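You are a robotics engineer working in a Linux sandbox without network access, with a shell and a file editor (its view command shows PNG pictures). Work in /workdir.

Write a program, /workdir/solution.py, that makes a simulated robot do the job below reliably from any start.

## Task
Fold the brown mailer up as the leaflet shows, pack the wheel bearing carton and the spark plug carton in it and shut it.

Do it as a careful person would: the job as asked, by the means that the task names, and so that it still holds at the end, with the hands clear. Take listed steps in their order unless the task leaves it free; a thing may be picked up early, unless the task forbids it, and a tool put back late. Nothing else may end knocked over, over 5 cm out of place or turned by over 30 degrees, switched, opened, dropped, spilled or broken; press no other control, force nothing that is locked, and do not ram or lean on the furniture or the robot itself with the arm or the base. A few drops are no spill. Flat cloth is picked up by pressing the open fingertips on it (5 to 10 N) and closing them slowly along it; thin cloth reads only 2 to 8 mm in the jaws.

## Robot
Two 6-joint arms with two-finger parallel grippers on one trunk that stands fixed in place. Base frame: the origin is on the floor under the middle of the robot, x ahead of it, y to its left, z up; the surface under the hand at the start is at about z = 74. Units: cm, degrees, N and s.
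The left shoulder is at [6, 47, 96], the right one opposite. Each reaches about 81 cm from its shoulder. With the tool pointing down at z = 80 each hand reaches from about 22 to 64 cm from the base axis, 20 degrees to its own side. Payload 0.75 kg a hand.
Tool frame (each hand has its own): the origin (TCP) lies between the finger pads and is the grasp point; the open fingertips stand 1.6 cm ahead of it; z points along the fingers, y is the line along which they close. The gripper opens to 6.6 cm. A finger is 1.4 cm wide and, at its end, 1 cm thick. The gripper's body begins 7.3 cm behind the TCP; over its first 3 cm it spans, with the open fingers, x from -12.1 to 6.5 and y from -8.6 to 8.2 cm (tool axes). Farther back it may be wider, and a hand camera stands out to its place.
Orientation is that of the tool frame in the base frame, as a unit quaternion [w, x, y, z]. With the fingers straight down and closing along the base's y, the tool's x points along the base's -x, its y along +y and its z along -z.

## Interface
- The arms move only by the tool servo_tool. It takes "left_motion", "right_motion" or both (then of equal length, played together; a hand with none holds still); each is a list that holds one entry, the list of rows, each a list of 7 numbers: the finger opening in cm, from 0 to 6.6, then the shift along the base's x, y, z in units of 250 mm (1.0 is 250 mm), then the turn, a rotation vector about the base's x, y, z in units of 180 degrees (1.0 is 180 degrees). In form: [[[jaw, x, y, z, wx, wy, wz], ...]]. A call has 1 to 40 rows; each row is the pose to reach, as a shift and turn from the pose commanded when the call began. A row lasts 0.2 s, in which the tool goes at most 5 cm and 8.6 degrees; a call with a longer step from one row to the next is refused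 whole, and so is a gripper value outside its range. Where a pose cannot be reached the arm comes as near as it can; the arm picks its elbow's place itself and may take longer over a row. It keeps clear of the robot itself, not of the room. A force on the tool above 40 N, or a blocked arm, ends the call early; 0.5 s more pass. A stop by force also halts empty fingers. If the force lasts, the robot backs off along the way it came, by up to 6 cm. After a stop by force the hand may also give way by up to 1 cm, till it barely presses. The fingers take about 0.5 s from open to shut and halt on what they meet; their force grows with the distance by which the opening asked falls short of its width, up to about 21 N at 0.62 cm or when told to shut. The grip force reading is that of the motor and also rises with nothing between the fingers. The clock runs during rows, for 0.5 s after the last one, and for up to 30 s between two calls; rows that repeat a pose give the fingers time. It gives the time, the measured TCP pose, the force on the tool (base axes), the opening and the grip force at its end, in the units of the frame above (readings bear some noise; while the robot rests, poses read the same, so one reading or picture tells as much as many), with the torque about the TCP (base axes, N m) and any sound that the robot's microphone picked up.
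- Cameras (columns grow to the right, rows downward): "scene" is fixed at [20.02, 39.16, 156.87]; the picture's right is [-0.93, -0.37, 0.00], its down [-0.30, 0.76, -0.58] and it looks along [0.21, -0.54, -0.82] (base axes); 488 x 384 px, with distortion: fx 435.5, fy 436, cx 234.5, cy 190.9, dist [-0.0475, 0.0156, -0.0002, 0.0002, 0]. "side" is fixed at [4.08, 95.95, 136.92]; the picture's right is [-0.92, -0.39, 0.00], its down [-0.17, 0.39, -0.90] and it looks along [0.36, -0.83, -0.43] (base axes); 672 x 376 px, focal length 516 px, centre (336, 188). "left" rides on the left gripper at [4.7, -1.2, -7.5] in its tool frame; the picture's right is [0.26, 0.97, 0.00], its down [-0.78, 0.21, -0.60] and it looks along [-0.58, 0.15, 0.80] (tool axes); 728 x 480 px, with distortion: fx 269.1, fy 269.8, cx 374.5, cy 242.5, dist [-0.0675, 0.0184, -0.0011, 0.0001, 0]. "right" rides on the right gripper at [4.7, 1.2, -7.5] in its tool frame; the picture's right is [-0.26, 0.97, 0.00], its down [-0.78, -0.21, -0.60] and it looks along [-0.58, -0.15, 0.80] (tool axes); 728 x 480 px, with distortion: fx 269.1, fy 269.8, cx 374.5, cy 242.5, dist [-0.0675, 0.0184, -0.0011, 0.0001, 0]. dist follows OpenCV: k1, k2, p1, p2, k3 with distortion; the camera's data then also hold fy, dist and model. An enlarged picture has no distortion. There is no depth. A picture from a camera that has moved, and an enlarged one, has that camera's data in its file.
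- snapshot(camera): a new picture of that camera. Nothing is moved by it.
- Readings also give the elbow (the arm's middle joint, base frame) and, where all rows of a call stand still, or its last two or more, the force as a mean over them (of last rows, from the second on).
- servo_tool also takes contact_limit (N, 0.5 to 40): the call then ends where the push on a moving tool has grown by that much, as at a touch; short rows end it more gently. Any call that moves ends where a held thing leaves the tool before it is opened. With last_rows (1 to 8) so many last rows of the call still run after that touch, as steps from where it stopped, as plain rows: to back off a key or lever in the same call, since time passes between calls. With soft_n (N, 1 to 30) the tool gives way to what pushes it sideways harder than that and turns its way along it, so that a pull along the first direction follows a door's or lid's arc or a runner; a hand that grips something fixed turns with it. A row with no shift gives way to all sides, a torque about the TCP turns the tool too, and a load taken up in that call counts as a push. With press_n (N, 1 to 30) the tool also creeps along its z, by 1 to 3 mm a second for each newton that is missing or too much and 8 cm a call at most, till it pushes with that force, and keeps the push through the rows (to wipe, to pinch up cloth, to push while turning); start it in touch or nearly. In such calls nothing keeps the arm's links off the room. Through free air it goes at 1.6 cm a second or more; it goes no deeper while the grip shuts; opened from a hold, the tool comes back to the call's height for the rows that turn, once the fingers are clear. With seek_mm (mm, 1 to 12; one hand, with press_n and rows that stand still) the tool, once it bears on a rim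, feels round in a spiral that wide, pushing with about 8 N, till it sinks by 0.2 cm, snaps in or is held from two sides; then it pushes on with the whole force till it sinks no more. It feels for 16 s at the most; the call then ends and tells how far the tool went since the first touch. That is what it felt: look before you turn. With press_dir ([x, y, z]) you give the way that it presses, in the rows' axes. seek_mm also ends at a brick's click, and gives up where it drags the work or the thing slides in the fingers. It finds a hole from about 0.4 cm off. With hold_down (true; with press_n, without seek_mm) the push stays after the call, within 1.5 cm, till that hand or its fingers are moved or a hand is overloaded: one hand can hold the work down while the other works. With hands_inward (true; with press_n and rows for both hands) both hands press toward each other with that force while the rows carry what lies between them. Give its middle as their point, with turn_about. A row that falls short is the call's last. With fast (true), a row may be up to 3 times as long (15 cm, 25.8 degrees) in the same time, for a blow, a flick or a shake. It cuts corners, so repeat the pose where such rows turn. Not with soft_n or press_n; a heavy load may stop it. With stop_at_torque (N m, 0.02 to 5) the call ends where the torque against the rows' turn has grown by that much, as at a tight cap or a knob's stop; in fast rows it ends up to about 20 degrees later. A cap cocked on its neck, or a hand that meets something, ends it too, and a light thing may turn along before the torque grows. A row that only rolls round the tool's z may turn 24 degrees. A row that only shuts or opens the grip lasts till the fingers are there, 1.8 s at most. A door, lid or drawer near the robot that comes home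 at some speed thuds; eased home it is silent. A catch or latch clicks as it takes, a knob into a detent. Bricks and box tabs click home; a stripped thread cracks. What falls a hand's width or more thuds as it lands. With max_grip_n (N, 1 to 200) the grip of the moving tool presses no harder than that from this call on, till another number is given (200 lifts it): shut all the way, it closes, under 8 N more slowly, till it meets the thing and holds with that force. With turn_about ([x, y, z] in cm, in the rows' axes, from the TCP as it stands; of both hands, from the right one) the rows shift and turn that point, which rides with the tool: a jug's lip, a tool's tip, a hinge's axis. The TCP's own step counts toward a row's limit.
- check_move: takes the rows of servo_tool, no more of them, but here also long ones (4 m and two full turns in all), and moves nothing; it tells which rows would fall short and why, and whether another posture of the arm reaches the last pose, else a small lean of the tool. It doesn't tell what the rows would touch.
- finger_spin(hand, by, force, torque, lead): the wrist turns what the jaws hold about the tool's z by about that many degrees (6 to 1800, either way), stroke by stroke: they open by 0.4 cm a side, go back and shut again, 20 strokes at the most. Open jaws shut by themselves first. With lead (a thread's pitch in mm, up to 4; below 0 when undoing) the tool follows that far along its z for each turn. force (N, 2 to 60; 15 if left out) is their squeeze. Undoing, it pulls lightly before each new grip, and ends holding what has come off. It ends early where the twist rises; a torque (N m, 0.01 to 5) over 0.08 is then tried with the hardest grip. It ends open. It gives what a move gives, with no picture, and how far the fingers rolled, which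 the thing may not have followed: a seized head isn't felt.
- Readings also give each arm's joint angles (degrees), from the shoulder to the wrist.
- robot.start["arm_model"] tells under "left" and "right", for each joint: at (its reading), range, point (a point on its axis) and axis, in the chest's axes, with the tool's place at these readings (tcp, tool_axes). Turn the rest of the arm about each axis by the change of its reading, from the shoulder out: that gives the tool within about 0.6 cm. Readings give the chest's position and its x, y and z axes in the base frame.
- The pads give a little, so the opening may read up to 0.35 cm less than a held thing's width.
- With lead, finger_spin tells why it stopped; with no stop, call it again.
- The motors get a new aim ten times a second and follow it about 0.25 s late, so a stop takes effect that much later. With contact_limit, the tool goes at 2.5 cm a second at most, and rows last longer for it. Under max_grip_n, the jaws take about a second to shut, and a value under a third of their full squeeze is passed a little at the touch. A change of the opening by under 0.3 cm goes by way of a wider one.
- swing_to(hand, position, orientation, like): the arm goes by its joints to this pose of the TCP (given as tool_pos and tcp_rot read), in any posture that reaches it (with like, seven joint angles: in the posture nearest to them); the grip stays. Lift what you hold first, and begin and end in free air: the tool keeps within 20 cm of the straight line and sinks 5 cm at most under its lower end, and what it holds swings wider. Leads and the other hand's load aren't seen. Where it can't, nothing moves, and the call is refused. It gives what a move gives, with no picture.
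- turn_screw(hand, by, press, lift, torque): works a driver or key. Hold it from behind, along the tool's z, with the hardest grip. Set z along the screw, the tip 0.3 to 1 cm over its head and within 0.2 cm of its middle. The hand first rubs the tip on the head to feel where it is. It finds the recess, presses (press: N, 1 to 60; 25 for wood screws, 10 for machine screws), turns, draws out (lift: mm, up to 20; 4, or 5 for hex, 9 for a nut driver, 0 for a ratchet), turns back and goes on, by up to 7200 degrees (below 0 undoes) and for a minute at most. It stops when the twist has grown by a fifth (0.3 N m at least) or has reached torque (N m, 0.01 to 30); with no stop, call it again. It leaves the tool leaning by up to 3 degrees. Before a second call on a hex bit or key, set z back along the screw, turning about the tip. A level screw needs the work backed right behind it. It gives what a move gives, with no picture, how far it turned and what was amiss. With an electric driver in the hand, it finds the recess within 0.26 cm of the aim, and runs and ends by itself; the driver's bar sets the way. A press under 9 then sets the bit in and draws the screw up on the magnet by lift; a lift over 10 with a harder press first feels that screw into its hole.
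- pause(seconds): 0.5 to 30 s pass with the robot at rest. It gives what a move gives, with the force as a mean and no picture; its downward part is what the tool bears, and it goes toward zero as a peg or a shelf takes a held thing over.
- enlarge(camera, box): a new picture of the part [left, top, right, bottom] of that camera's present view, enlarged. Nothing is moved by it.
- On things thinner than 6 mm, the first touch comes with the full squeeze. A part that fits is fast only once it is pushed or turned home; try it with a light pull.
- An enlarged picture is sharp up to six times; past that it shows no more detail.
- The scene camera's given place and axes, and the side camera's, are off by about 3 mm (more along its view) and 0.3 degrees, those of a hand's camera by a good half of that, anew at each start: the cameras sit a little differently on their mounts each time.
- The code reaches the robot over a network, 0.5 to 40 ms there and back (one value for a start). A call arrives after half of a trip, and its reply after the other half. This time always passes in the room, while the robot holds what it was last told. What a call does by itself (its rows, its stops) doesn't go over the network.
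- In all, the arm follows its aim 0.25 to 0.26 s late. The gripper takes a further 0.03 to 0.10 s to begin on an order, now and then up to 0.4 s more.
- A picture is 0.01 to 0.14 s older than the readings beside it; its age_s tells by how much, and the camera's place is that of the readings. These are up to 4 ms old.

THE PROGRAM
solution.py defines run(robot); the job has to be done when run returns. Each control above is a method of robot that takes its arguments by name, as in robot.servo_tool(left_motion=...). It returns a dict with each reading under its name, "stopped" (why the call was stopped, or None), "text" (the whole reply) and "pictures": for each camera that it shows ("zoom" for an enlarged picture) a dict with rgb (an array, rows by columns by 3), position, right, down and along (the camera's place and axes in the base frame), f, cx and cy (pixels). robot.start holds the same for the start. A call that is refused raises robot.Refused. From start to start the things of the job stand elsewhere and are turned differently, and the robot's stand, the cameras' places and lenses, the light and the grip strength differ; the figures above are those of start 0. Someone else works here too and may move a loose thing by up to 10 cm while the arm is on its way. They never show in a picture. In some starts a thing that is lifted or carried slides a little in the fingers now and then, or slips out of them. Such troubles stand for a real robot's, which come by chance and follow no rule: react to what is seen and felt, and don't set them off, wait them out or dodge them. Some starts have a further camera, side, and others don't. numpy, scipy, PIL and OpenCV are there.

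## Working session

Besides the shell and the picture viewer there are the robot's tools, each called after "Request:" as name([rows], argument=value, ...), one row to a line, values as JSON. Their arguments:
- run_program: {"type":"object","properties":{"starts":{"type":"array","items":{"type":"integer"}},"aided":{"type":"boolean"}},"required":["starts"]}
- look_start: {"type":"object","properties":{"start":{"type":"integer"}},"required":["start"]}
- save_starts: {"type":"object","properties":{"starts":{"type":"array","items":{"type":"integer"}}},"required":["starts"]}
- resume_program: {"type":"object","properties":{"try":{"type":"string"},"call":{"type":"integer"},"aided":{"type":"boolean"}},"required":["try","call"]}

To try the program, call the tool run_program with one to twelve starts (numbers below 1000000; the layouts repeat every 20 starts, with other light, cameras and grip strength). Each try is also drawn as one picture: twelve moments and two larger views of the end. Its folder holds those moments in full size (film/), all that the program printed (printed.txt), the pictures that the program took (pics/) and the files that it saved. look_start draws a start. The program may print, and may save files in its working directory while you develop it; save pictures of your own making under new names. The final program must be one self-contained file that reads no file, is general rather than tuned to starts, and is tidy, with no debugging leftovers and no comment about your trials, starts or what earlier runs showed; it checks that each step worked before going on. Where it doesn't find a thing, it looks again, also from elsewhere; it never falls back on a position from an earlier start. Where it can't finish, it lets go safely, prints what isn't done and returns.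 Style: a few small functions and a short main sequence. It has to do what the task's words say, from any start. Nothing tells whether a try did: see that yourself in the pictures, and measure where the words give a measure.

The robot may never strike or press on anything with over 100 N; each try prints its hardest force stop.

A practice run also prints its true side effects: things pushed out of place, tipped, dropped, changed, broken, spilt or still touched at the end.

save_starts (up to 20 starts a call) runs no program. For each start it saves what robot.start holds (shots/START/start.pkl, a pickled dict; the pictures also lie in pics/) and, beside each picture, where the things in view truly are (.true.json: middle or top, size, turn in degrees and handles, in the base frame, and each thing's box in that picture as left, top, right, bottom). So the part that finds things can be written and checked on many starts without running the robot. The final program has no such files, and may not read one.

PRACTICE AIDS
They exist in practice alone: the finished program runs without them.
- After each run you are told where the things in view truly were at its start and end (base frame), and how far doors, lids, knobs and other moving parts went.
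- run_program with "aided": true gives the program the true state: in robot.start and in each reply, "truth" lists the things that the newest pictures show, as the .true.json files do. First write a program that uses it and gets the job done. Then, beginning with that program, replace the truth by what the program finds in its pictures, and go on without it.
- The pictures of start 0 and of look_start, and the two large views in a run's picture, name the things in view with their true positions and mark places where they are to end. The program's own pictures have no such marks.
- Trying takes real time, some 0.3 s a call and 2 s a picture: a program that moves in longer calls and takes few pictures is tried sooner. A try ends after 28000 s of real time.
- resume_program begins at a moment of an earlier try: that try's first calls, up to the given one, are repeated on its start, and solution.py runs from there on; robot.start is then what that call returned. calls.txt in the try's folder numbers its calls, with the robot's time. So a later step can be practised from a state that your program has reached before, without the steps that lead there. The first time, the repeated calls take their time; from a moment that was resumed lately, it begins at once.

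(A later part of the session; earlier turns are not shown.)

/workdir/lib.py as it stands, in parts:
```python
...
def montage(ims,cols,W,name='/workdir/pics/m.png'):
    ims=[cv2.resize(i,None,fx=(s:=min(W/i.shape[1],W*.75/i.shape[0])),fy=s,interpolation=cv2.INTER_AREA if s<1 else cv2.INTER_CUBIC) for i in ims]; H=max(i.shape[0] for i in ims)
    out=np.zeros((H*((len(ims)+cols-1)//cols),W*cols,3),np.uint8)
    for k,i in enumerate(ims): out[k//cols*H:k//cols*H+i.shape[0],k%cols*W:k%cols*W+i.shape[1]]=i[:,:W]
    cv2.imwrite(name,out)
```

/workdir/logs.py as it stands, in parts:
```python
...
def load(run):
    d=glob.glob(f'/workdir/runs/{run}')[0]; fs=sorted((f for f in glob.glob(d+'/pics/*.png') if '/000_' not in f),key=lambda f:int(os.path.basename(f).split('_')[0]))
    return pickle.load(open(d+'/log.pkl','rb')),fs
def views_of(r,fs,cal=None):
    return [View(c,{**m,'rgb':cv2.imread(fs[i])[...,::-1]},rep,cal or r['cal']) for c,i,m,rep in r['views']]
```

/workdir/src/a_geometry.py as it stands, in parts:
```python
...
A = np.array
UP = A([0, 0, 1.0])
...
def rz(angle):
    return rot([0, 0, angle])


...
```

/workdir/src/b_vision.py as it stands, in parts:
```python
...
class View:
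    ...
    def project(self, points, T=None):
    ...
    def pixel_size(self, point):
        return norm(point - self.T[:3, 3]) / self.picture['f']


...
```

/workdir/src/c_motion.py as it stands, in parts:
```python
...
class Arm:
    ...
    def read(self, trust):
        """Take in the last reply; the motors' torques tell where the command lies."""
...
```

```bash
cd /workdir; cat src/b_vision.py; cat pr.sh odd.sh logs.py lib.py ed.py
```

```text
# Seeing

Carton = namedtuple('Carton', 'middle yaw size')


def reading(reply, hand):
    w, x, y, z = reply[hand + '_tcp_rot']
    R = Rotation.from_quat([x, y, z, w]).as_matrix()
    return A(reply[hand + '_tool_pos']) + TIP * R[:, 2], R


def sample(image, xy):
    """Interpolated values at pixel positions, NaN outside the picture."""
    flat = np.nan_to_num(xy).reshape(len(xy), -1, 2).astype('f')
    values = cv2.remap(image, flat[..., 0], flat[..., 1], cv2.INTER_LINEAR, borderValue=(np.nan,) * 3)
    return values.reshape(xy.shape[:-1] + image.shape[2:])


def cardness(rgb):
    return (rgb[..., 0] - .6 * rgb[..., 1] - .4 * rgb[..., 2]) / (rgb.sum(-1) + 25)


def new_calibration():
    """Per camera its mounting error and the cardness of table and card; per arm its joints' errors."""
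    keys = [*SIDE, *(camera + ' mount' for camera in ('scene', 'side', *SIDE))]
    return {key: np.zeros(6) for key in keys}


class View:
    """One picture with the robot's posture at that moment."""

    def __init__(self, camera, picture, reply, cal):
        self.camera, self.picture = camera, picture
        self.joints = {hand: inverse(hand, *reading(reply, hand)) for hand in SIDE}
        self.jaws = {hand: reply[hand + '_opening'] for hand in SIDE}
        self.mount = hom(picture['position'], np.c_[picture['right'], picture['down'], picture['along']])
        if camera in SIDE:
            self.mount = np.linalg.inv(hom(*reading(reply, camera))) @ self.mount
        self.rgb = cv2.GaussianBlur(picture['rgb'].astype('f'), (0, 0), .7)
        self.update(cal)

    def pose(self, cal):
        error = cal[self.camera + ' mount']
        T = self.mount @ hom(error[:3], rot(error[3:]))
        return hom(*forward(self.camera, self.joints[self.camera] + cal[self.camera])) @ T if self.camera in SIDE else T

    def update(self, cal):
        """Work out the camera's place, the robot's pixels and how much each pixel looks like card (0 to 1)."""
        self.T, colour = self.pose(cal), cardness(self.rgb)
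        self.robot = self.robot_mask(cal)
        table = np.median(colour)
        table, card = cal.get(self.camera + ' colours', (table, table + .12))
        share = (colour - table) / (card - table)
        self.card = np.clip(np.minimum(share, 2.8 - share), 0, 1).astype('f')
        self.evidence = cv2.resize((2 * self.card - 1) * (1 - self.robot), None, fx=.25, fy=.25, interpolation=cv2.INTER_AREA)

    def project(self, points, T=None):
        T, c = self.T if T is None else T, self.picture
        d = (points - T[:3, 3]) @ T[:3, :3]
        x, y = (d[..., i] / np.maximum(d[..., 2], .5) for i in (0, 1))
        k1, k2, p1, p2, _ = c.get('dist', np.zeros(5))
        r = np.minimum(x * x + y * y, 4)
        g = 1 + k1 * r + k2 * r * r
        x, y = x * g + 2 * p1 * x * y + p2 * (r + 2 * x * x), y * g + p1 * (r + 2 * y * y) + 2 * p2 * x * y
        return np.clip(np.stack([x * c['f'] + c['cx'], y * c.get('fy', c['f']) + c['cy']], -1), -1e4, 1e4)

    def rays(self, pixels):
        c = self.picture
        K = A([[c['f'], 0, c['cx']], [0, c.get('fy', c['f']), c['cy']], [0, 0, 1]], float)
        xy = cv2.undistortPoints(A(pixels, float).reshape(-1, 1, 2), K, A(c.get('dist', np.zeros(5)), float))[:, 0]
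        return np.c_[xy, np.ones(len(xy))] @ self.T[:3, :3].T

    def robot_mask(self, cal):
        height, width = self.rgb.shape[:2]
        grid = np.stack(np.meshgrid(np.arange(3, width, 6), np.arange(3, height, 6)), -1)
        rays, solids = self.rays(grid), [(np.eye(4), A([((-20, 19), (-60, 60), (80, 84))]))]
        for hand, q in self.joints.items():
            base, elbow, wrist, axes, _ = chain(hand, q + cal[hand])
            own = int(hand == self.camera)
            boxes = hand_boxes(self.jaws[hand])[own:] + A([-1, 1]) * (.15 if own else .7)
            solids.append((hom(*forward(hand, q + cal[hand])), boxes))
            for a, b in ((base - 13 * UP, base), (base, elbow), (elbow, wrist)):
                solids.append((hom(a, frame(b - a, axes[1])), A([((-5, 5), (-6, 6), (-4, norm(b - a) + 4))])))
        hit = np.zeros(len(rays), bool)
        for T, boxes in solids:
            origin, slopes = (self.T[:3, 3] - T[:3, 3]) @ T[:3, :3], 1 / (rays @ T[:3, :3] + 1e-9)
            for box in boxes:
                a, b = (box[:, 0] - origin) * slopes, (box[:, 1] - origin) * slopes
                hit |= np.maximum(np.minimum(a, b).max(1), 0) < np.maximum(a, b).min(1)
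        mask = cv2.dilate(hit.reshape(grid.shape[:2]).astype('f'), np.ones((2, 2)))
        return cv2.resize(mask, (width, height))

    def render(self, state, T=None, scale=1):
        """The mailer's silhouette."""
        T, room = self.T if T is None else T, in_room(state, RIM, RIM_PANEL) if isinstance(state, dict) else state
        mask = np.zeros(np.round(A(self.rgb.shape[:2]) * scale).astype(int), np.uint8)
        ahead = (room - T[:3, 3]) @ T[:3, 2] > 1
        pixels = np.round(((self.project(room[ahead], T) + .5) * scale - .5) * 8).astype(np.int32)
        cuts = np.searchsorted(RIM_PANEL[ahead], range(len(PANELS) + 1))
        for start, end in zip(cuts, cuts[1:]):
            if end > start + 2:
                cv2.fillPoly(mask, [pixels[start:end]], 1, shift=3)
        return mask

    def contour(self, state, T):
        """The edge points that lie on the silhouette: panel, blank point, pixel and outward normal."""
        inner = EDGE + ALONG * .1
        room = in_room(state, inner)
        middle, ahead, beside, above = (self.project(in_room(state, inner + d), T) for d in
                                        (0, ALONG * .05, np.cross(ALONG, UP) * .05, UP * .05))
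        normal = (ahead - middle)[:, ::-1] * [1, -1]
        normal *= (np.sign(((beside - middle) * normal).sum(1)) / (norm(normal) + 1e-9))[:, None]
        points = inner + np.sign(((above - middle) * normal).sum(1))[:, None] * UP * THICK / 2
        pixels = self.project(in_room(state, points), T)
        outside = pixels[:, None] + normal[:, None] * A([2, 4, 6])[:, None]
        covered = sample(self.render(state, T, 2).astype('f'), outside * 2 + .5).max(1) + sample(self.robot, outside).max(1)
        keep = (covered == 0) & ((room - T[:3, 3]) @ T[:3, 2] > 3)
        return EDGE_PANEL[keep], points[keep], pixels[keep], normal[keep]

    def match(self, state, T, reach):
        """The contour's points, each moved to the strongest card edge within reach (pixels)."""
        panel, points, pixels, normal = self.contour(state, T)
        if not len(panel):
            return panel, points, pixels, normal
        steps, k = np.arange(-reach - 3, reach + 4), np.arange(len(panel))
        line = pixels[:, None] + normal[:, None] * steps[:, None]
        card = sample(self.card, line)
        drop = (card[:, 1:-5] + card[:, 2:-4] - card[:, 4:-2] - card[:, 5:-1]) / 2
        drop = np.nan_to_num(drop * (sample(self.robot, line)[:, 6:] == 0))
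        best = np.argmax(drop * (1 - .4 * (steps[3:-3] / reach) ** 2), 1)
        i = np.clip(best, 1, 2 * reach - 1)
        bend = np.minimum(drop[k, i - 1] - 2 * drop[k, i] + drop[k, i + 1], -1e-6)
        shift = i - reach + np.clip((drop[k, i - 1] - drop[k, i + 1]) / 2 / bend, -1, 1)
        keep = (drop[k, best] > .25) & (best == i)
        return panel[keep], points[keep], (pixels + normal * shift[:, None])[keep], normal[keep]

    def pixel_size(self, point):
        return norm(point - self.T[:3, 3]) / self.picture['f']


def fit(views, known, spread, reaches):
    """Adjust the entries of known (mailer state and calibration) that spread names, so that the silhouettes fit.

    Returns the adjusted entries and the share of the expected contour that was found."""
    sigma = np.concatenate([np.atleast_1d(s) for s in spread.values()])
    cuts = np.cumsum([np.size(s) for s in spread.values()])[:-1]

    def varied(x):
        parts = np.split(x * sigma, cuts)
        return {**known, **{key: known[key] + d.reshape(np.shape(known[key])) for key, d in zip(spread, parts)}}

    def misses(x, found):
        now = varied(x)
        panel, points, pixels, normal = map(np.concatenate, zip(*found))
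        rooms = np.split(in_room(now, points, panel), np.cumsum([len(f[0]) for f in found])[:-1])
        return ((np.concatenate([v.project(r, v.pose(now)) for v, r in zip(views, rooms)]) - pixels) * normal).sum(1)

    x = np.zeros(len(sigma))
    for reach in reaches:
        now = varied(x)
        found = [v.match(now, v.pose(now), reach) for v in views]
        miss = misses(x, found)
        slope = np.stack([(misses(x + d * 1e-3, found) - miss) * 1e3 for d in np.eye(len(x))], 1)
        step = 0 * x
        for widen in np.linspace(3, 1, 10):
            scale = max(reach / 6, 1) * widen
            weight = .1 / (scale ** 2 + (miss + slope @ step) ** 2)
            step = -np.linalg.solve(slope.T * weight @ slope + np.eye(len(x)), slope.T @ (weight * miss) + x)
        x = x + step
    now = varied(x)
    expected = sum(len(v.contour(now, v.pose(now))[0]) for v in views)
    return now, (abs(misses(x, found)) < 2).sum() / (expected + 20)


def search(views, expected, changed):
    """The state near the expected one whose silhouettes cover most card and least table."""
    middle = A([expected['x'], expected['y'], TABLE + 4])
    areas = [(4 * view.pixel_size(middle)) ** 2 for view in views]

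    def score(state):
        room, change = in_room(state, RIM, RIM_PANEL), {key: abs(state[key] - expected[key]) for key in state}
        doubt = min(3 * np.hypot(change['x'], change['y']) + change['yaw'] / 2, 20)
        doubt += sum(min(change[name] / 12, 4) if name in changed else min(change[name] / 3, 10) for name in CREASES)
        return sum(area * np.vdot(view.render(room, scale=.25), view.evidence) for view, area in zip(views, areas)) - doubt

    state, names = expected, CREASES
    for steps in ((8, 4, 4, 2, 2, 1), (1, 1, .5)):
        for step in steps:
            moves = [move for move in product((0, -step, step), repeat=3) if np.count_nonzero(move) <= 1 + (step > 2)]
            state = max(({**state, 'x': state['x'] + x, 'y': state['y'] + y, 'yaw': state['yaw'] + 4 * turn} for x, y, turn in moves), key=score)
        for name in names:
            angles = [expected[name], *range(0 if PANELS[name][0] == 'base' else -24, 145, 12)]
            state = max(({**state, name: angle} for angle in angles), key=score)
        names = [name for name in CREASES if state[name] != expected[name]]
    return state


def measure(views, expected, cal, changed):
    """The mailer's state, and the share of its contour that was found."""
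    state = search(views, expected, changed)
    spread = {'x': .7, 'y': .7, 'yaw': 3, **{name: 8 if name in changed or state[name] != expected[name] else 2 for name in CREASES}}
    for view in views:
        spread[view.camera + ' mount'] = np.repeat((.06, .2) if view.camera in SIDE else (.03, .04), 3)
    known, agreement = fit(views, {**cal, **state}, spread, (12, 6, 3))
    return {key: float(known[key]) for key in state}, agreement


def find_blank(views):
    """Search the table for the flat blank; returns its state and the share of it that was seen."""
    xs, ys = np.arange(0, 85, .5), np.arange(-50, 50, .5)
    ground = np.stack([*np.meshgrid(xs, ys), np.full((len(ys), len(xs)), TABLE)], -1)
    votes = 0
    for view in views:
        evidence = np.maximum(2 * view.card - 1, view.robot - 1)
        votes = votes + np.nan_to_num(sample(evidence, view.project(ground))) * ((ground - view.T[:3, 3]) @ view.T[:3, 2] > 1)
    votes, best = np.clip(votes, -1, 1).astype('f'), (-1e9,)
    for yaw in range(-180, 180, 3):
        corners, shape = in_room({'x': 27, 'y': 27, 'yaw': yaw}, EDGE)[:, :2] * 2, np.zeros((109, 109), 'f')
        for i in range(len(PANELS)):
            cv2.fillPoly(shape, [np.round(corners[EDGE_PANEL == i]).astype(np.int32)], 1)
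        score = cv2.filter2D(votes, -1, shape, borderType=cv2.BORDER_CONSTANT) / shape.sum()
        row, column = np.unravel_index(score.argmax(), score.shape)
        best = max(best, (score.max(), xs[column], ys[row], yaw))
    return dict(dict.fromkeys(CREASES, 0.0), x=best[1], y=best[2], yaw=float(best[3])), best[0]


def learn_colours(views, state, cal):
    """Note for each camera how table and card look in it."""
    for camera in {view.camera for view in views}:
        table, card = [], []
        for view in (v for v in views if v.camera == camera):
            mask, colour, free = view.render(state), cardness(view.rgb), view.robot == 0
            table.append(colour[free & (cv2.dilate(mask, np.ones((25, 25))) > cv2.dilate(mask, np.ones((7, 7))))])
            card.append(colour[free & (cv2.erode(mask, np.ones((5, 5))) > 0)])
        table, card = np.concatenate(table), np.concatenate(card)
        if min(len(table), len(card)) > 200 and np.median(card) > np.median(table) + .05:
            cal[camera + ' colours'] = (np.median(table), np.median(card))
    for view in views:
        view.update(cal)


def calibrate(views, state, cal):
    """Fit the joints' and cameras' errors to pictures of the flat blank; returns the state and how well all agree."""
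    spread = {'x': 2, 'y': 2, 'yaw': 4}
    for camera in sorted({view.camera for view in views}):
        spread[camera + ' mount'] = np.full(6, .15 if camera in SIDE else .3)
        if camera in SIDE:
            spread[camera] = A([.6, .5, .5, 1.8, 1.8, 2.5])
    for reaches in ((40, 30, 20, 12), (12, 6, 4, 3)):
        zero = new_calibration()
        known, agreement = fit(views, {**cal, **state}, spread, reaches)
        state = {key: known[key] for key in state}
        cal.update({key: known[key] for key in zero})
        for view in views:
            view.update(cal)
        learn_colours(views, state, cal)
    return state, agreement


def blueness(rgb):
    return np.clip((rgb[..., 2] - rgb[..., 0]) / (rgb.sum(-1) + 25) / .08 - 1, 0, 1)


def redness(rgb):
    red, green, blue = np.moveaxis(rgb, -1, 0)
    return np.clip((red - green - np.maximum(green - blue, 0)) / (rgb.sum(-1) + 25) / .08 - .6, 0, 1)


def carton_score(views, colours, size, poses):
    """For each pose (x, y, yaw) of a carton: how much of its colour and of its top's edges the pictures show."""
    half, line = A(size[:2]) / 2, np.linspace(-.8, .8, 5)
    face = A(list(product(line, line))) * half
    sides = A([(-1, 0), (1, 0), (0, -1), (0, 1)])
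    rim, out = A([(side + t * side[::-1]) * half for side in sides for t in line]), np.repeat(sides, 5, 0)
    points, (c, s) = np.r_[face, rim - .2 * out, rim + .2 * out], cs(poses[:, 2:])
    x, y = poses[:, :1] + c * points[:, 0] - s * points[:, 1], poses[:, 1:2] + s * points[:, 0] + c * points[:, 1]
    room, score = np.stack([x, y, 0 * x + TABLE + size[2]], -1), 0
    for view, colour in zip(views, colours):
        pixels = view.project(room)
        seen = sample(view.robot, pixels) < .5
        inner, outer = np.split(np.log(sample(view.rgb, pixels[:, 25:]) + 15), 2, 1)
        edges = np.nan_to_num(np.minimum(norm(inner - outer), .6) * seen[:, 25:45] * seen[:, 45:]).mean(1)
        inside = np.nan_to_num(sample(colour, pixels[:, :25]) * seen[:, :25]).mean(1)
        score = score + (edges + .6 * np.minimum(inside, .6)) * min(.06 / view.pixel_size(room[0, 0]), 1) ** .5
    return score


def find_carton(views, size, tint):
    """A carton's place, from its colour and its edges; None if no picture shows it."""
    ground = np.stack([*np.meshgrid(np.arange(19, 72, .5), np.arange(-46, 13, .5)), np.full((118, 106), TABLE + size[2])], -1)
    colours, votes = [tint(view.rgb) for view in views], 0
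    for view, colour in zip(views, colours):
        pixels = view.project(ground)
        votes = votes + np.nan_to_num(np.maximum(sample(colour, pixels) - .15, -.15) * (1 - sample(view.robot, pixels)))
    votes = cv2.GaussianBlur(votes, (0, 0), 2.2)
    if votes.max() < .15:
        return None
    pose = ground.reshape(-1, 3)[votes.argmax()] * [1, 1, 0]
    for shift, turn, n in ((3, 90, 15), (.5, 12, 7), (.15, 4, 7)):
        poses = pose + A(list(product(*(np.linspace(-d, d, n) for d in (shift, shift, turn)))))
        pose = poses[carton_score(views, colours, size, poses).argmax()]
    return Carton(A([*pose[:2], TABLE]), pose[2], size)
#!/bin/bash
# pr.sh runprefix : printed text without blanks
for d in /workdir/runs/$1*; do echo "######## $(basename $d)"; grep -v '^ *$' $d/printed.txt | cut -c1-${W-260}; done
#!/bin/bash
# odd.sh runprefix : failures, odd replies, vision errors
for d in /workdir/runs/$1*; do echo "## $(basename $d)"; grep -v '^ *$' $d/printed.txt | awk '/^=====/{s=$2; next} /heard: click/{next} /^[A-Za-z]|TEXT|!|None/{print s":"$0}' | grep -v "^17:.*$2" | sed -E 's/ +/ /g; s/\[[lr][^]]*\]//; s/\[\]//' | cut -c1-${W-150} | head -${N-12}; done
exec(open('/workdir/lib.py').read())
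def load(run):
    d=glob.glob(f'/workdir/runs/{run}')[0]; fs=sorted((f for f in glob.glob(d+'/pics/*.png') if '/000_' not in f),key=lambda f:int(os.path.basename(f).split('_')[0]))
    return pickle.load(open(d+'/log.pkl','rb')),fs
def views_of(r,fs,cal=None):
    return [View(c,{**m,'rgb':cv2.imread(fs[i])[...,::-1]},rep,cal or r['cal']) for c,i,m,rep in r['views']]
import pickle,json,glob,sys,time,os
for f in sorted(glob.glob('/workdir/src/[ab]_*.py')): exec(open(f).read())
np.set_printoptions(precision=2,suppress=True,linewidth=200)
def shot(n):
    st=pickle.load(open(f'/workdir/shots/{n}/start.pkl','rb')); tr={}
    for f in glob.glob(f'/workdir/shots/{n}/pics/*.true.json'): tr.update({k['name']:k for k in json.load(open(f))['things']})
    return st,tr
def overlay(v,state=None):
    im=v.picture['rgb'][...,::-1].copy(); im[v.robot>.5]=im[v.robot>.5]//2+A([60,0,60],np.uint8)
    if state:
        for p in v.contour(state,v.T)[2]: cv2.circle(im,tuple(np.round(p).astype(int)),1,(0,0,255),-1)
    return im
def montage(ims,cols,W,name='/workdir/pics/m.png'):
    ims=[cv2.resize(i,None,fx=(s:=min(W/i.shape[1],W*.75/i.shape[0])),fy=s,interpolation=cv2.INTER_AREA if s<1 else cv2.INTER_CUBIC) for i in ims]; H=max(i.shape[0] for i in ims)
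    out=np.zeros((H*((len(ims)+cols-1)//cols),W*cols,3),np.uint8)
    for k,i in enumerate(ims): out[k//cols*H:k//cols*H+i.shape[0],k%cols*W:k%cols*W+i.shape[1]]=i[:,:W]
    cv2.imwrite(name,out)
import sys
class F:
    def __init__(s,n): s.n='/workdir/src/'+n if '/' not in n else n; s.s=open(s.n).read()
    def rep(s,a,b):
        assert s.s.count(a)==1,(a,s.s.count(a)); s.s=s.s.replace(a,b); open(s.n,'w').write(s.s)
    def between(s,a,b,new):
        i=s.s.index(a); j=s.s.index(b,i) if b else len(s.s); s.s=s.s[:i]+new+s.s[j:]; open(s.n,'w').write(s.s)
```

```bash
cd /workdir; for s in 23 32 22; do W=210 ./pr.sh 049_start$s | awk '/^===== 5/{p=1} /^===== 6/{p=0} p||/^####/' | head -40; done
```

```text
######## 049_start23
===== 5 raise_back[] call 174 t266
  look a95 t272 [l0.2/5N/j0.0]  
  look a92 t314 [r0.6/7N/j0.1] back=130 lid=11 Rwin=-11 x=34.8 
  .pressed t328 [l1.7/18N/j0.0 r0.5/13N/j4.0] Rwin=6 back=83 lid=-1 x=28.6 y=-1.8 yaw=-100 
  look a93 t363 [] back=74 
raise_back []: the back crease stands at 74 degrees
  look a90 t367 [] x=28.2 
===== 5 raise_back[] call 221 t367
  look a94 t373 [l0.2/5N/j0.0]  
  TEXT t376 ["left hand out of reach, approached as far as the arm can: row 3 (row 3: the arm would meet the robot's body; short by 0.5 cm and 1.0 degrees)"]
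  TEXT t377 ["left hand out of reach, approached as far as the arm can: row 2 (row 2: the arm would meet the robot's body; short by 0.5 cm and 0.0 degrees)"]
  TEXT t378 ["left hand out of reach, approached as far as the arm can: row 2 (row 2: the arm would meet the robot's body; short by 1.6 cm and 0.0 degrees)"]
  TEXT t393 ["left hand out of reach, approached as far as the arm can: row 1 (row 1: the arm would meet the robot's body; short by 0.7 cm and 1.0 degrees)"]
  TEXT t402 ["right hand out of reach, approached as far as the arm can: row 3 (row 3: the arm would meet the robot's body; short by 0.9 cm and 6.0 degrees)"]
  look a95 t402 [r5.1/8N/j0.1] back=104 lid=6 Rwin=-9 y=-1.3 yaw=-104 !Rwin=-0
raise_back []: the back crease stands at 104 degrees
  TEXT t404 ["right hand out of reach, approached as far as the arm can: row 1 (row 1: the arm would meet the robot's body; short by 1.0 cm and 7.0 degrees)"]
  TEXT t405 ["right hand out of reach, approached as far as the arm can: row 1 (row 1: the arm would meet the robot's body; short by 1.5 cm and 7.0 degrees)"]
  look a94 t414 [] back=75 lid=1 Ltop=-12 Linn=11 Rout=5 Rtop=-18 Rinn=6 Rwin=15 x=27.0 y=-0.5 yaw=-113 
===== 5 raise_back[] call 254 t414
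  look a90 t421 [l0.4/6N/j0.0]  
  TEXT t424 ["left hand out of reach, approached as far as the arm can: row 3 (row 3: the arm would meet the robot's body; short by 0.4 cm and 1.0 degrees)"]
  TEXT t425 ["left hand out of reach, approached as far as the arm can: row 2 (row 2: the arm would meet the robot's body; short by 0.8 cm and 0.0 degrees)"]
  TEXT t426 ["left hand out of reach, approached as far as the arm can: row 2 (row 2: the arm would meet the robot's body; short by 1.2 cm and 0.0 degrees)"]
  TEXT t432 ["right hand out of reach, approached as far as the arm can: row 28 (row 28: the arm would meet the robot's body; short by 0.6 cm and 8.0 degrees)"]
  TEXT t432 ["right hand out of reach, approached as far as the arm can: row 1 (row 1: the arm would meet the robot's body; short by 0.8 cm and 8.0 degrees)"]
  TEXT t433 ["right hand out of reach, approached as far as the arm can: row 1 (row 1: the arm would meet the robot's body; short by 2.8 cm and 8.0 degrees)"]
  TEXT t434 ["right hand out of reach, approached as far as the arm can: row 1 (row 1: the arm would meet the robot's body; short by 2.8 cm and 8.0 degrees)"]
  TEXT t435 ["right hand out of reach, approached as far as the arm can: row 1 (row 1: the arm would meet the robot's body; short by 2.9 cm and 8.0 degrees)"]
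  TEXT t436 ["right hand out of reach, approached as far as the arm can: row 2 (row 2: the arm would meet the robot's body; short by 2.3 cm and 7.0 degrees)"]
  TEXT t436 ["right hand out of reach, approached as far as the arm can: row 1 (row 1: the arm would meet the robot's body; short by 2.6 cm and 8.0 degrees)"]
  TEXT t437 ["left hand out of reach, approached as far as the arm can: row 1 (row 1: the arm would meet the robot's body; short by 1.8 cm and 0.0 degrees)"]
  TEXT t439 ['left hand out of reach, approached as far as the arm can: row 5 (row 5: joint 6 at its end (1 is at the shoulder); short by 2.2 cm and 1.0 degrees)']
  TEXT t439 ['left hand out of reach, approached as far as the arm can: row 1 (row 1: joint 6 at its end (1 is at the shoulder); short by 2.3 cm and 1.0 degrees)']
  TEXT t441 ["right hand out of reach, approached as far as the arm can: row 1 (row 1: the arm would meet the robot's body; short by 2.5 cm and 7.0 degrees)"]
  look a18 t441 [r12.1/8N/j0.0] back=140 lid=28 tuck=120 Rout=59 Rwin=-11 x=30.8 y=-1.5 yaw=-101 e3.7,-0.9,12 !Rout=0 !Rwin=9 !lid=1
raise_back []: the mailer is not seen well enough
  TEXT t444 ["right hand out of reach, approached as far as the arm can: row 1 (row 1: the arm would meet the robot's body; short by 1.1 cm and 5.0 degrees)"]
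  TEXT t444 ["right hand out of reach, approached as far as the arm can: row 1 (row 1: the arm would meet the robot's body; short by 1.7 cm and 8.0 degrees)"]
######## 049_start32
===== 5 raise_back[] call 190 t285
  look a96 t291 [l0.1/6N/j0.0]  
  look a91 t330 [r0.3/6N/j0.2] back=128 lid=10 Rwin=-11 x=32.4 y=-0.3 yaw=-82 
  .pressed t346 [l0.2/6N/j0.0 r0.3/12N/j4.0] lid=1 Rwin=15 back=79 x=25.2 y=-1.2 
  look a92 t381 [] back=71 
raise_back []: the back crease stands at 71 degrees
  look a93 t385 []  
===== 5 raise_back[] call 235 t385
  look a92 t390 [l0.3/6N/j0.0]  
  TEXT t393 ["left hand out of reach, approached as far as the arm can: row 3 (row 3: the arm would meet the robot's body; short by 0.7 cm and 0.0 degrees)"]
  TEXT t394 ["left hand out of reach, approached as far as the arm can: row 2 (row 2: the arm would meet the robot's body; short by 1.3 cm and 0.0 degrees)"]
  TEXT t395 ["left hand out of reach, approached as far as the arm can: row 2 (row 2: the arm would meet the robot's body; short by 2.2 cm and 1.0 degrees)"]
  TEXT t408 ["left hand out of reach, approached as far as the arm can: row 1 (row 1: the arm would meet the robot's body; short by 1.6 cm and 0.0 degrees)"]
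  TEXT t416 ["right hand out of reach, approached as far as the arm can: row 4 (row 4: the arm would meet the robot's body; short by 0.3 cm and 2.0 degrees)"]
  look a81 t416 [r3.9/8N/j0.1] back=145 lid=7 Rwin=-11 yaw=-84 !Rwin=-1 !back=113
  TEXT t428 ["right hand out of reach, approached as far as the arm can: row 1 (row 1: the arm would meet the robot's body; short by 1.2 cm and 8.0 degrees)"]
  .pressed t430 [l0.7/9N/j0.0 r6.5/3N/j4.1] Lfe=9 back=139 lid=-13 front=90 x=24.3 y=-1.8 yaw=-76 
  TEXT t459 ["right hand out of reach, approached as far as the arm can: row 1 (row 1: the arm would meet the robot's body; short by 1.7 cm and 6.0 degrees)"]
  look a86 t465 [] front=82 back=80 lid=-6 Lfe=-4 Rwin=4 x=22.5 yaw=-90 
######## 049_start22
===== 5 raise_back[] call 198 t294
  look a96 t300 [l0.1/5N/j0.0]  
  look a95 t340 [r0.5/6N/j0.1] back=130 lid=9 Rwin=-11 x=35.6 
  .pressed t355 [l0.6/10N/j0.0 r0.4/11N/j4.1] lid=1 back=143 Rwin=2 x=34.5 
  look a97 t390 [] back=88 x=34.9 
```

```bash
cd /workdir; W=230 ./pr.sh 049_start27 | awk '/^===== 6/{p=1} /^===== 8/{p=0} p||/^####/' | head -30; W=230 ./pr.sh 049_start30 | awk '/^===== 1 /{p=1} /^===== 3/{p=0} p||/^####/' | head -40; for d in runs/049*; do echo $d $(grep -v '^ *$' $d/printed.txt | awk '/^===== 6/{p=1} /^===== 8/{p=0} p' | grep -o '![LR][fb]e=[0-9-]*'); done
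```

```text
######## 049_start27
===== 6 fold_ears[1] call 230 t382
  look a97 t393 [l0.2/5N/j3.0]  
  look a96 t403 [l0.7/19N/j0.1] Rbe=-5 x=37.7 y=0.6 yaw=-90 
  look a96 t463 [l0.7/7N/j0.1] Rfe=88 Rbe=90 y=2.2 !Rfe=78 !Rbe=36
===== 7 fold_ears[-1] call 262 t463
  look a95 t476 []  !Rfe=78
  look a93 t487 [r0.2/6N/j3.0]  !Rfe=78 !Rbe=36
  look a91 t496 [r0.7/16N/j0.1] y=-3.8 !Rfe=78 !Rbe=36
  look a91 t556 [r0.7/12N/j0.1] back=82 Lfe=90 Lbe=90 !Rfe=78 !Rbe=36
######## 049_start30
===== 1 set_aside['wheel bearing carton'] call 36 t61
  carton wheel None [51.7, -25.5, 74.8]
  carton spark [ 43.41 -32.48] err [-1.11 -2.7 ] -2 z 75.0 
  carton wheel None [51.7, -25.5, 74.8]
  carton spark [ 43.41 -32.55] err [-1.11 -2.77] -3 z 75.0 
  carton wheel [ 51.27 -25.45] err [0.15 0.02] -1 z 74.8 
  carton spark [ 43.46 -32.38] err [-1.06 -2.6 ] -2 z 75.0 
  carton wheel [ 51.02 -25.53] err [-0.1  -0.05] -1 z 74.8 
  TEXT t91 ['stopped in row 6 (right hand): the held thing left the tool; the commanded pose is now the measured one']
set_aside ['wheel bearing carton']: stopped in row 6 (right hand): the held thing left the tool; the commanded pose is now the measured one
  look a96 t106 [] x=36.2 y=2.5 yaw=112 
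===== 1 set_aside['wheel bearing carton'] call 73 t106
  carton wheel None [51.9, -25.6, 74.8]
  carton spark [ 43.41 -32.48] err [-1.11 -2.7 ] -2 z 75.0 
  carton wheel None [51.9, -25.6, 74.8]
  carton spark [ 43.41 -32.55] err [-1.11 -2.77] -3 z 75.0 
  carton wheel [ 51.52 -25.4 ] err [0.2  0.17] 1 z 74.8 
  carton spark [ 43.41 -32.38] err [-1.11 -2.6 ] -2 z 75.0 
  carton wheel [ 51.29 -25.55] err [-0.03  0.02] -1 z 74.8 
  TEXT t125 ['stopped in row 6 (right hand): the held thing left the tool; the commanded pose is now the measured one']
set_aside ['wheel bearing carton']: stopped in row 6 (right hand): the held thing left the tool; the commanded pose is now the measured one
  look a97 t135 [] tuck=-8 
===== 1 set_aside['wheel bearing carton'] call 103 t135
  carton wheel None [52.2, -25.5, 74.8]
  carton spark [ 43.41 -32.48] err [-1.11 -2.7 ] -3 z 75.0 
  carton wheel None [52.2, -25.5, 74.8]
  carton spark [ 43.41 -32.55] err [-1.11 -2.77] -3 z 75.0 
  carton wheel [ 51.72 -25.38] err [0.1  0.09] 2 z 74.8 
  carton spark [ 43.46 -32.33] err [-1.06 -2.55] -3 z 75.0 
  carton wheel [ 51.52 -25.43] err [-0.1   0.05] 0 z 74.8 
  # gripped wheel bearing carton 4.22
===== 2 set_aside['spark plug carton'] call 130 t163
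  carton wheel [ 28.31 -27.12] err [0.19 0.06] 1 z 74.8 
  carton spark [ 43.41 -32.48] err [-1.11 -2.7 ] -2 z 75.0 
  carton spark [ 43.47 -32.36] err [-1.05 -2.58] -2 z 75.0 
  # gripped spark plug carton 2.1
runs/049_start20
runs/049_start21
runs/049_start22
runs/049_start23
runs/049_start24 !Rbe=82 !Rbe=82 !Rbe=82 !Rbe=82
runs/049_start25
runs/049_start26
runs/049_start27 !Rfe=78 !Rbe=36 !Rfe=78 !Rfe=78 !Rbe=36 !Rfe=78 !Rbe=36 !Rfe=78 !Rbe=36
runs/049_start28
runs/049_start30
runs/049_start31
runs/049_start32 !Lfe=7 !Lbe=-0 !Lfe=1 !Rfe=-0 !Lbe=-0 !Rfe=-0 !Rbe=-0 !Lbe=-0 !Lfe=1 !Rfe=-0 !Rbe=-0 !Lbe=-0 !Lfe=1 !Rfe=-0 !Lbe=-0 !Lfe=1 !Rfe=-0 !Rbe=-0 !Lbe=-0 !Lfe=1 !Rfe=-0 !Rbe=-0 !Rfe=-0 !Lbe=-0 !Rfe=-0 !Lbe=-0 !Lfe=2 !Rfe=-0 !Rbe=-0 !Lbe=-0 !Lfe=2 !Rfe=-0 !Rbe=-0
```

```bash
cd /workdir; sed -n 56,66p runs/049_start30/calls.txt | cut -c1-330; ls runs/049_start30 | head -20; ls runs/049_start30/film | head -20; cat > /tmp/a.py <<'E'
exec(open('/workdir/logs.py').read())
L,fs=load('049_start30')
rs=[r for r in L if r['kind']=='cartons']
ims=[]
for r in (rs[1],rs[5],rs[6]):
    for v in views_of(r,fs):
        if v.camera=='side': continue
        im=v.picture['rgb'][...,::-1].copy()
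        m,yaw,size=r['found']
        for mm,yy,col in ((m,yaw,(0,0,255)),(A(r['cartons'][r['name']]['centre'])*[1,1,0]+[0,0,74],r['cartons'][r['name']]['yaw'],(0,255,0))):
            P=A([[-1,-1,0],[1,-1,0],[1,1,0],[-1,1,0]])*A(size)/2@rz(yy).T+mm+UP*size[2]
            cv2.polylines(im,[v.project(P).astype(np.int32)],True,col,1)
        ims.append(im)
montage(ims,2,700)
E
python3 /tmp/a.py
```

```text
56 85.9 s servo_tool
57 86.6 s servo_tool
58 88.3 s servo_tool
59 90.6 s servo_tool
60 92.3 s servo_tool
61 93.0 s servo_tool
62 94.4 s servo_tool
63 95.5 s servo_tool
64 97.0 s servo_tool
65 97.8 s servo_tool
66 100.1 s servo_tool
calls.txt
film
film.png
log.pkl
mark1.pkl
mark10.pkl
mark11.pkl
mark12.pkl
mark13.pkl
mark14.pkl
mark15.pkl
mark16.pkl
mark17.pkl
mark2.pkl
mark3.pkl
mark4.pkl
mark5.pkl
mark6.pkl
mark7.pkl
mark8.pkl
00_0s.png
01_47s.png
02_100s.png
03_144s.png
04_230s.png
05_361s.png
06_592s.png
07_740s.png
08_935s.png
09_1156s.png
10_1436s.png
11_1540s.png
```

View /workdir/pics/m.png

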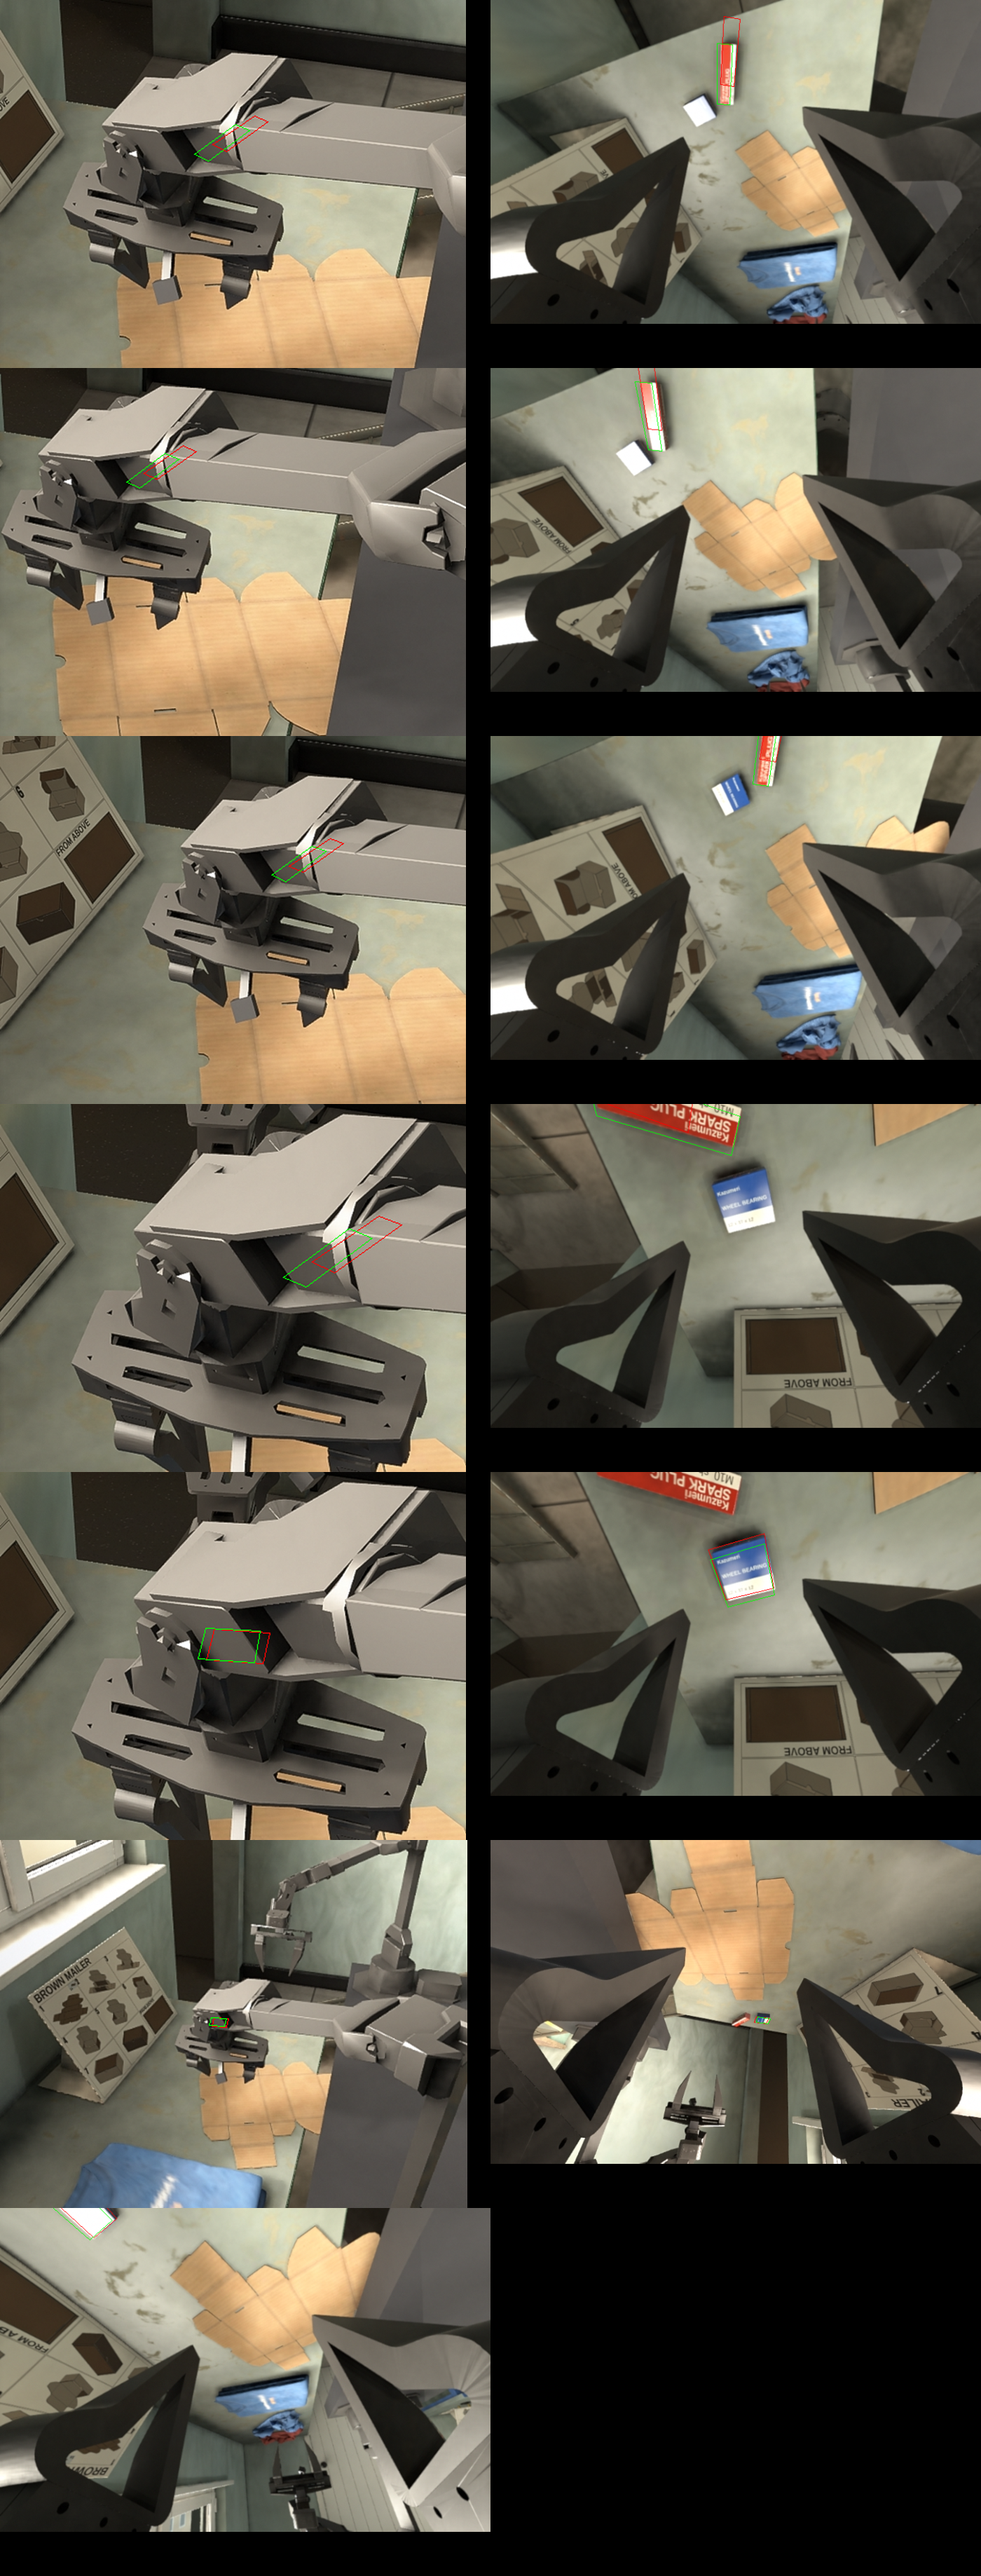

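```bash
cd /workdir; cat > /tmp/a.py <<'E'
exec(open('/workdir/logs.py').read())
ims=[]
for run,step,k in (('049_start27','fold_ears[1]',-1),('049_start24','fold_ears[1]',-1),('049_start30','fold_ears[-1]',-1)):
    L,fs=load(run)
    r=[r for r in L if r['kind']=='look' and r['step']==step][k]
    for v in views_of(r,fs):
        if v.camera=='side': continue
        im=v.picture['rgb'][...,::-1].copy()
        c=v.project(A([r['found']['x'],r['found']['y']+(-8 if step=='fold_ears[1]' else 8),77.]));h=int(14/v.pixel_size(A([37,0,77.])))
        x,y=c.astype(int); ims.append(im[max(y-h*3//4,0):y+h*3//4,max(x-h,0):x+h])
montage(ims,2,520)
E
python3 /tmp/a.py; cat dev2/ct.py dev2/vt.py
```

```text
exec(open('/workdir/lib.py').read())
for n in range(20):
    st,tr=shot(n); cal=new_calibration(); vs=[View(c,p,st,cal) for c,p in st['pictures'].items()]; out=[]
    for sub in (vs,vs[:3]):
      for k,size,tint in (('wheel bearing carton',(4.3,4.3,1.6),blueness),('spark plug carton',(8.8,2.2,2.0),redness)):
        t=time.time(); c=find_carton(sub,size,tint); t=time.time()-t
        out.append('None' if c is None else '%5.1f %5.1f %4.0f'%(*(c.middle[:2]-tr[k]['centre'][:2]),wrap(c.yaw-tr[k]['yaw'],90 if size[0]<5 else 180)))
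    print(n,' | '.join(out),'%.2f'%t)
exec(open('/workdir/logs.py').read())
import multiprocessing as mp
def short(k): return ''.join(w[0].upper() if w in SIDE else w[:1] if len(k.split()) == 3 else w[:3] for w in k.split()) if ' ' in k else k
def one(a):
    run,i=a; L,fs=load(run); r=L[i]; vs=views_of(r,fs); t=time.time()
    if r['holder']: vs=[v for v in vs if v.camera!=HAND[r['holder']]]
    prev=[q for q in L[:i] if q['kind']=='look']
    ch=[k for k in CREASES if prev and r['expected'][k]!=prev[-1]['true'][k]]
    st,ag=measure(vs,r['expected'],r['cal'],ch)
    s0=[q for q in L if q['kind']=='survey'][0]
    e={k:st[k]-r['true'][k] for k in st}
    return run,i,r['step'],ag,e,r['true'],r['fresh'],time.time()-t,len(vs)
if __name__=='__main__':
    jobs=[]
    for run in sys.argv[1].split(','):
        L,fs=load(run); jobs+=[(run,i) for i,r in enumerate(L) if r['kind']=='look' and (len(sys.argv)<3 or re.search(sys.argv[2],r['step']))]
    with mp.Pool(2) as p: R=p.map(one,jobs)
    for run,i,step,ag,e,tr,fresh,t,n in R:
        print(run[-7:],i,step[:14],'n%d ag%.2f'%(n,ag),'%.2f %.2f %.1f'%(e['x'],e['y'],e['yaw']),' '.join('%s=%d%+d%s'%(short(k),tr[k],e[k],'' if k in fresh else '?') for k in CREASES if abs(e[k])>5))
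    print('time',np.mean([r[-2] for r in R]))
```

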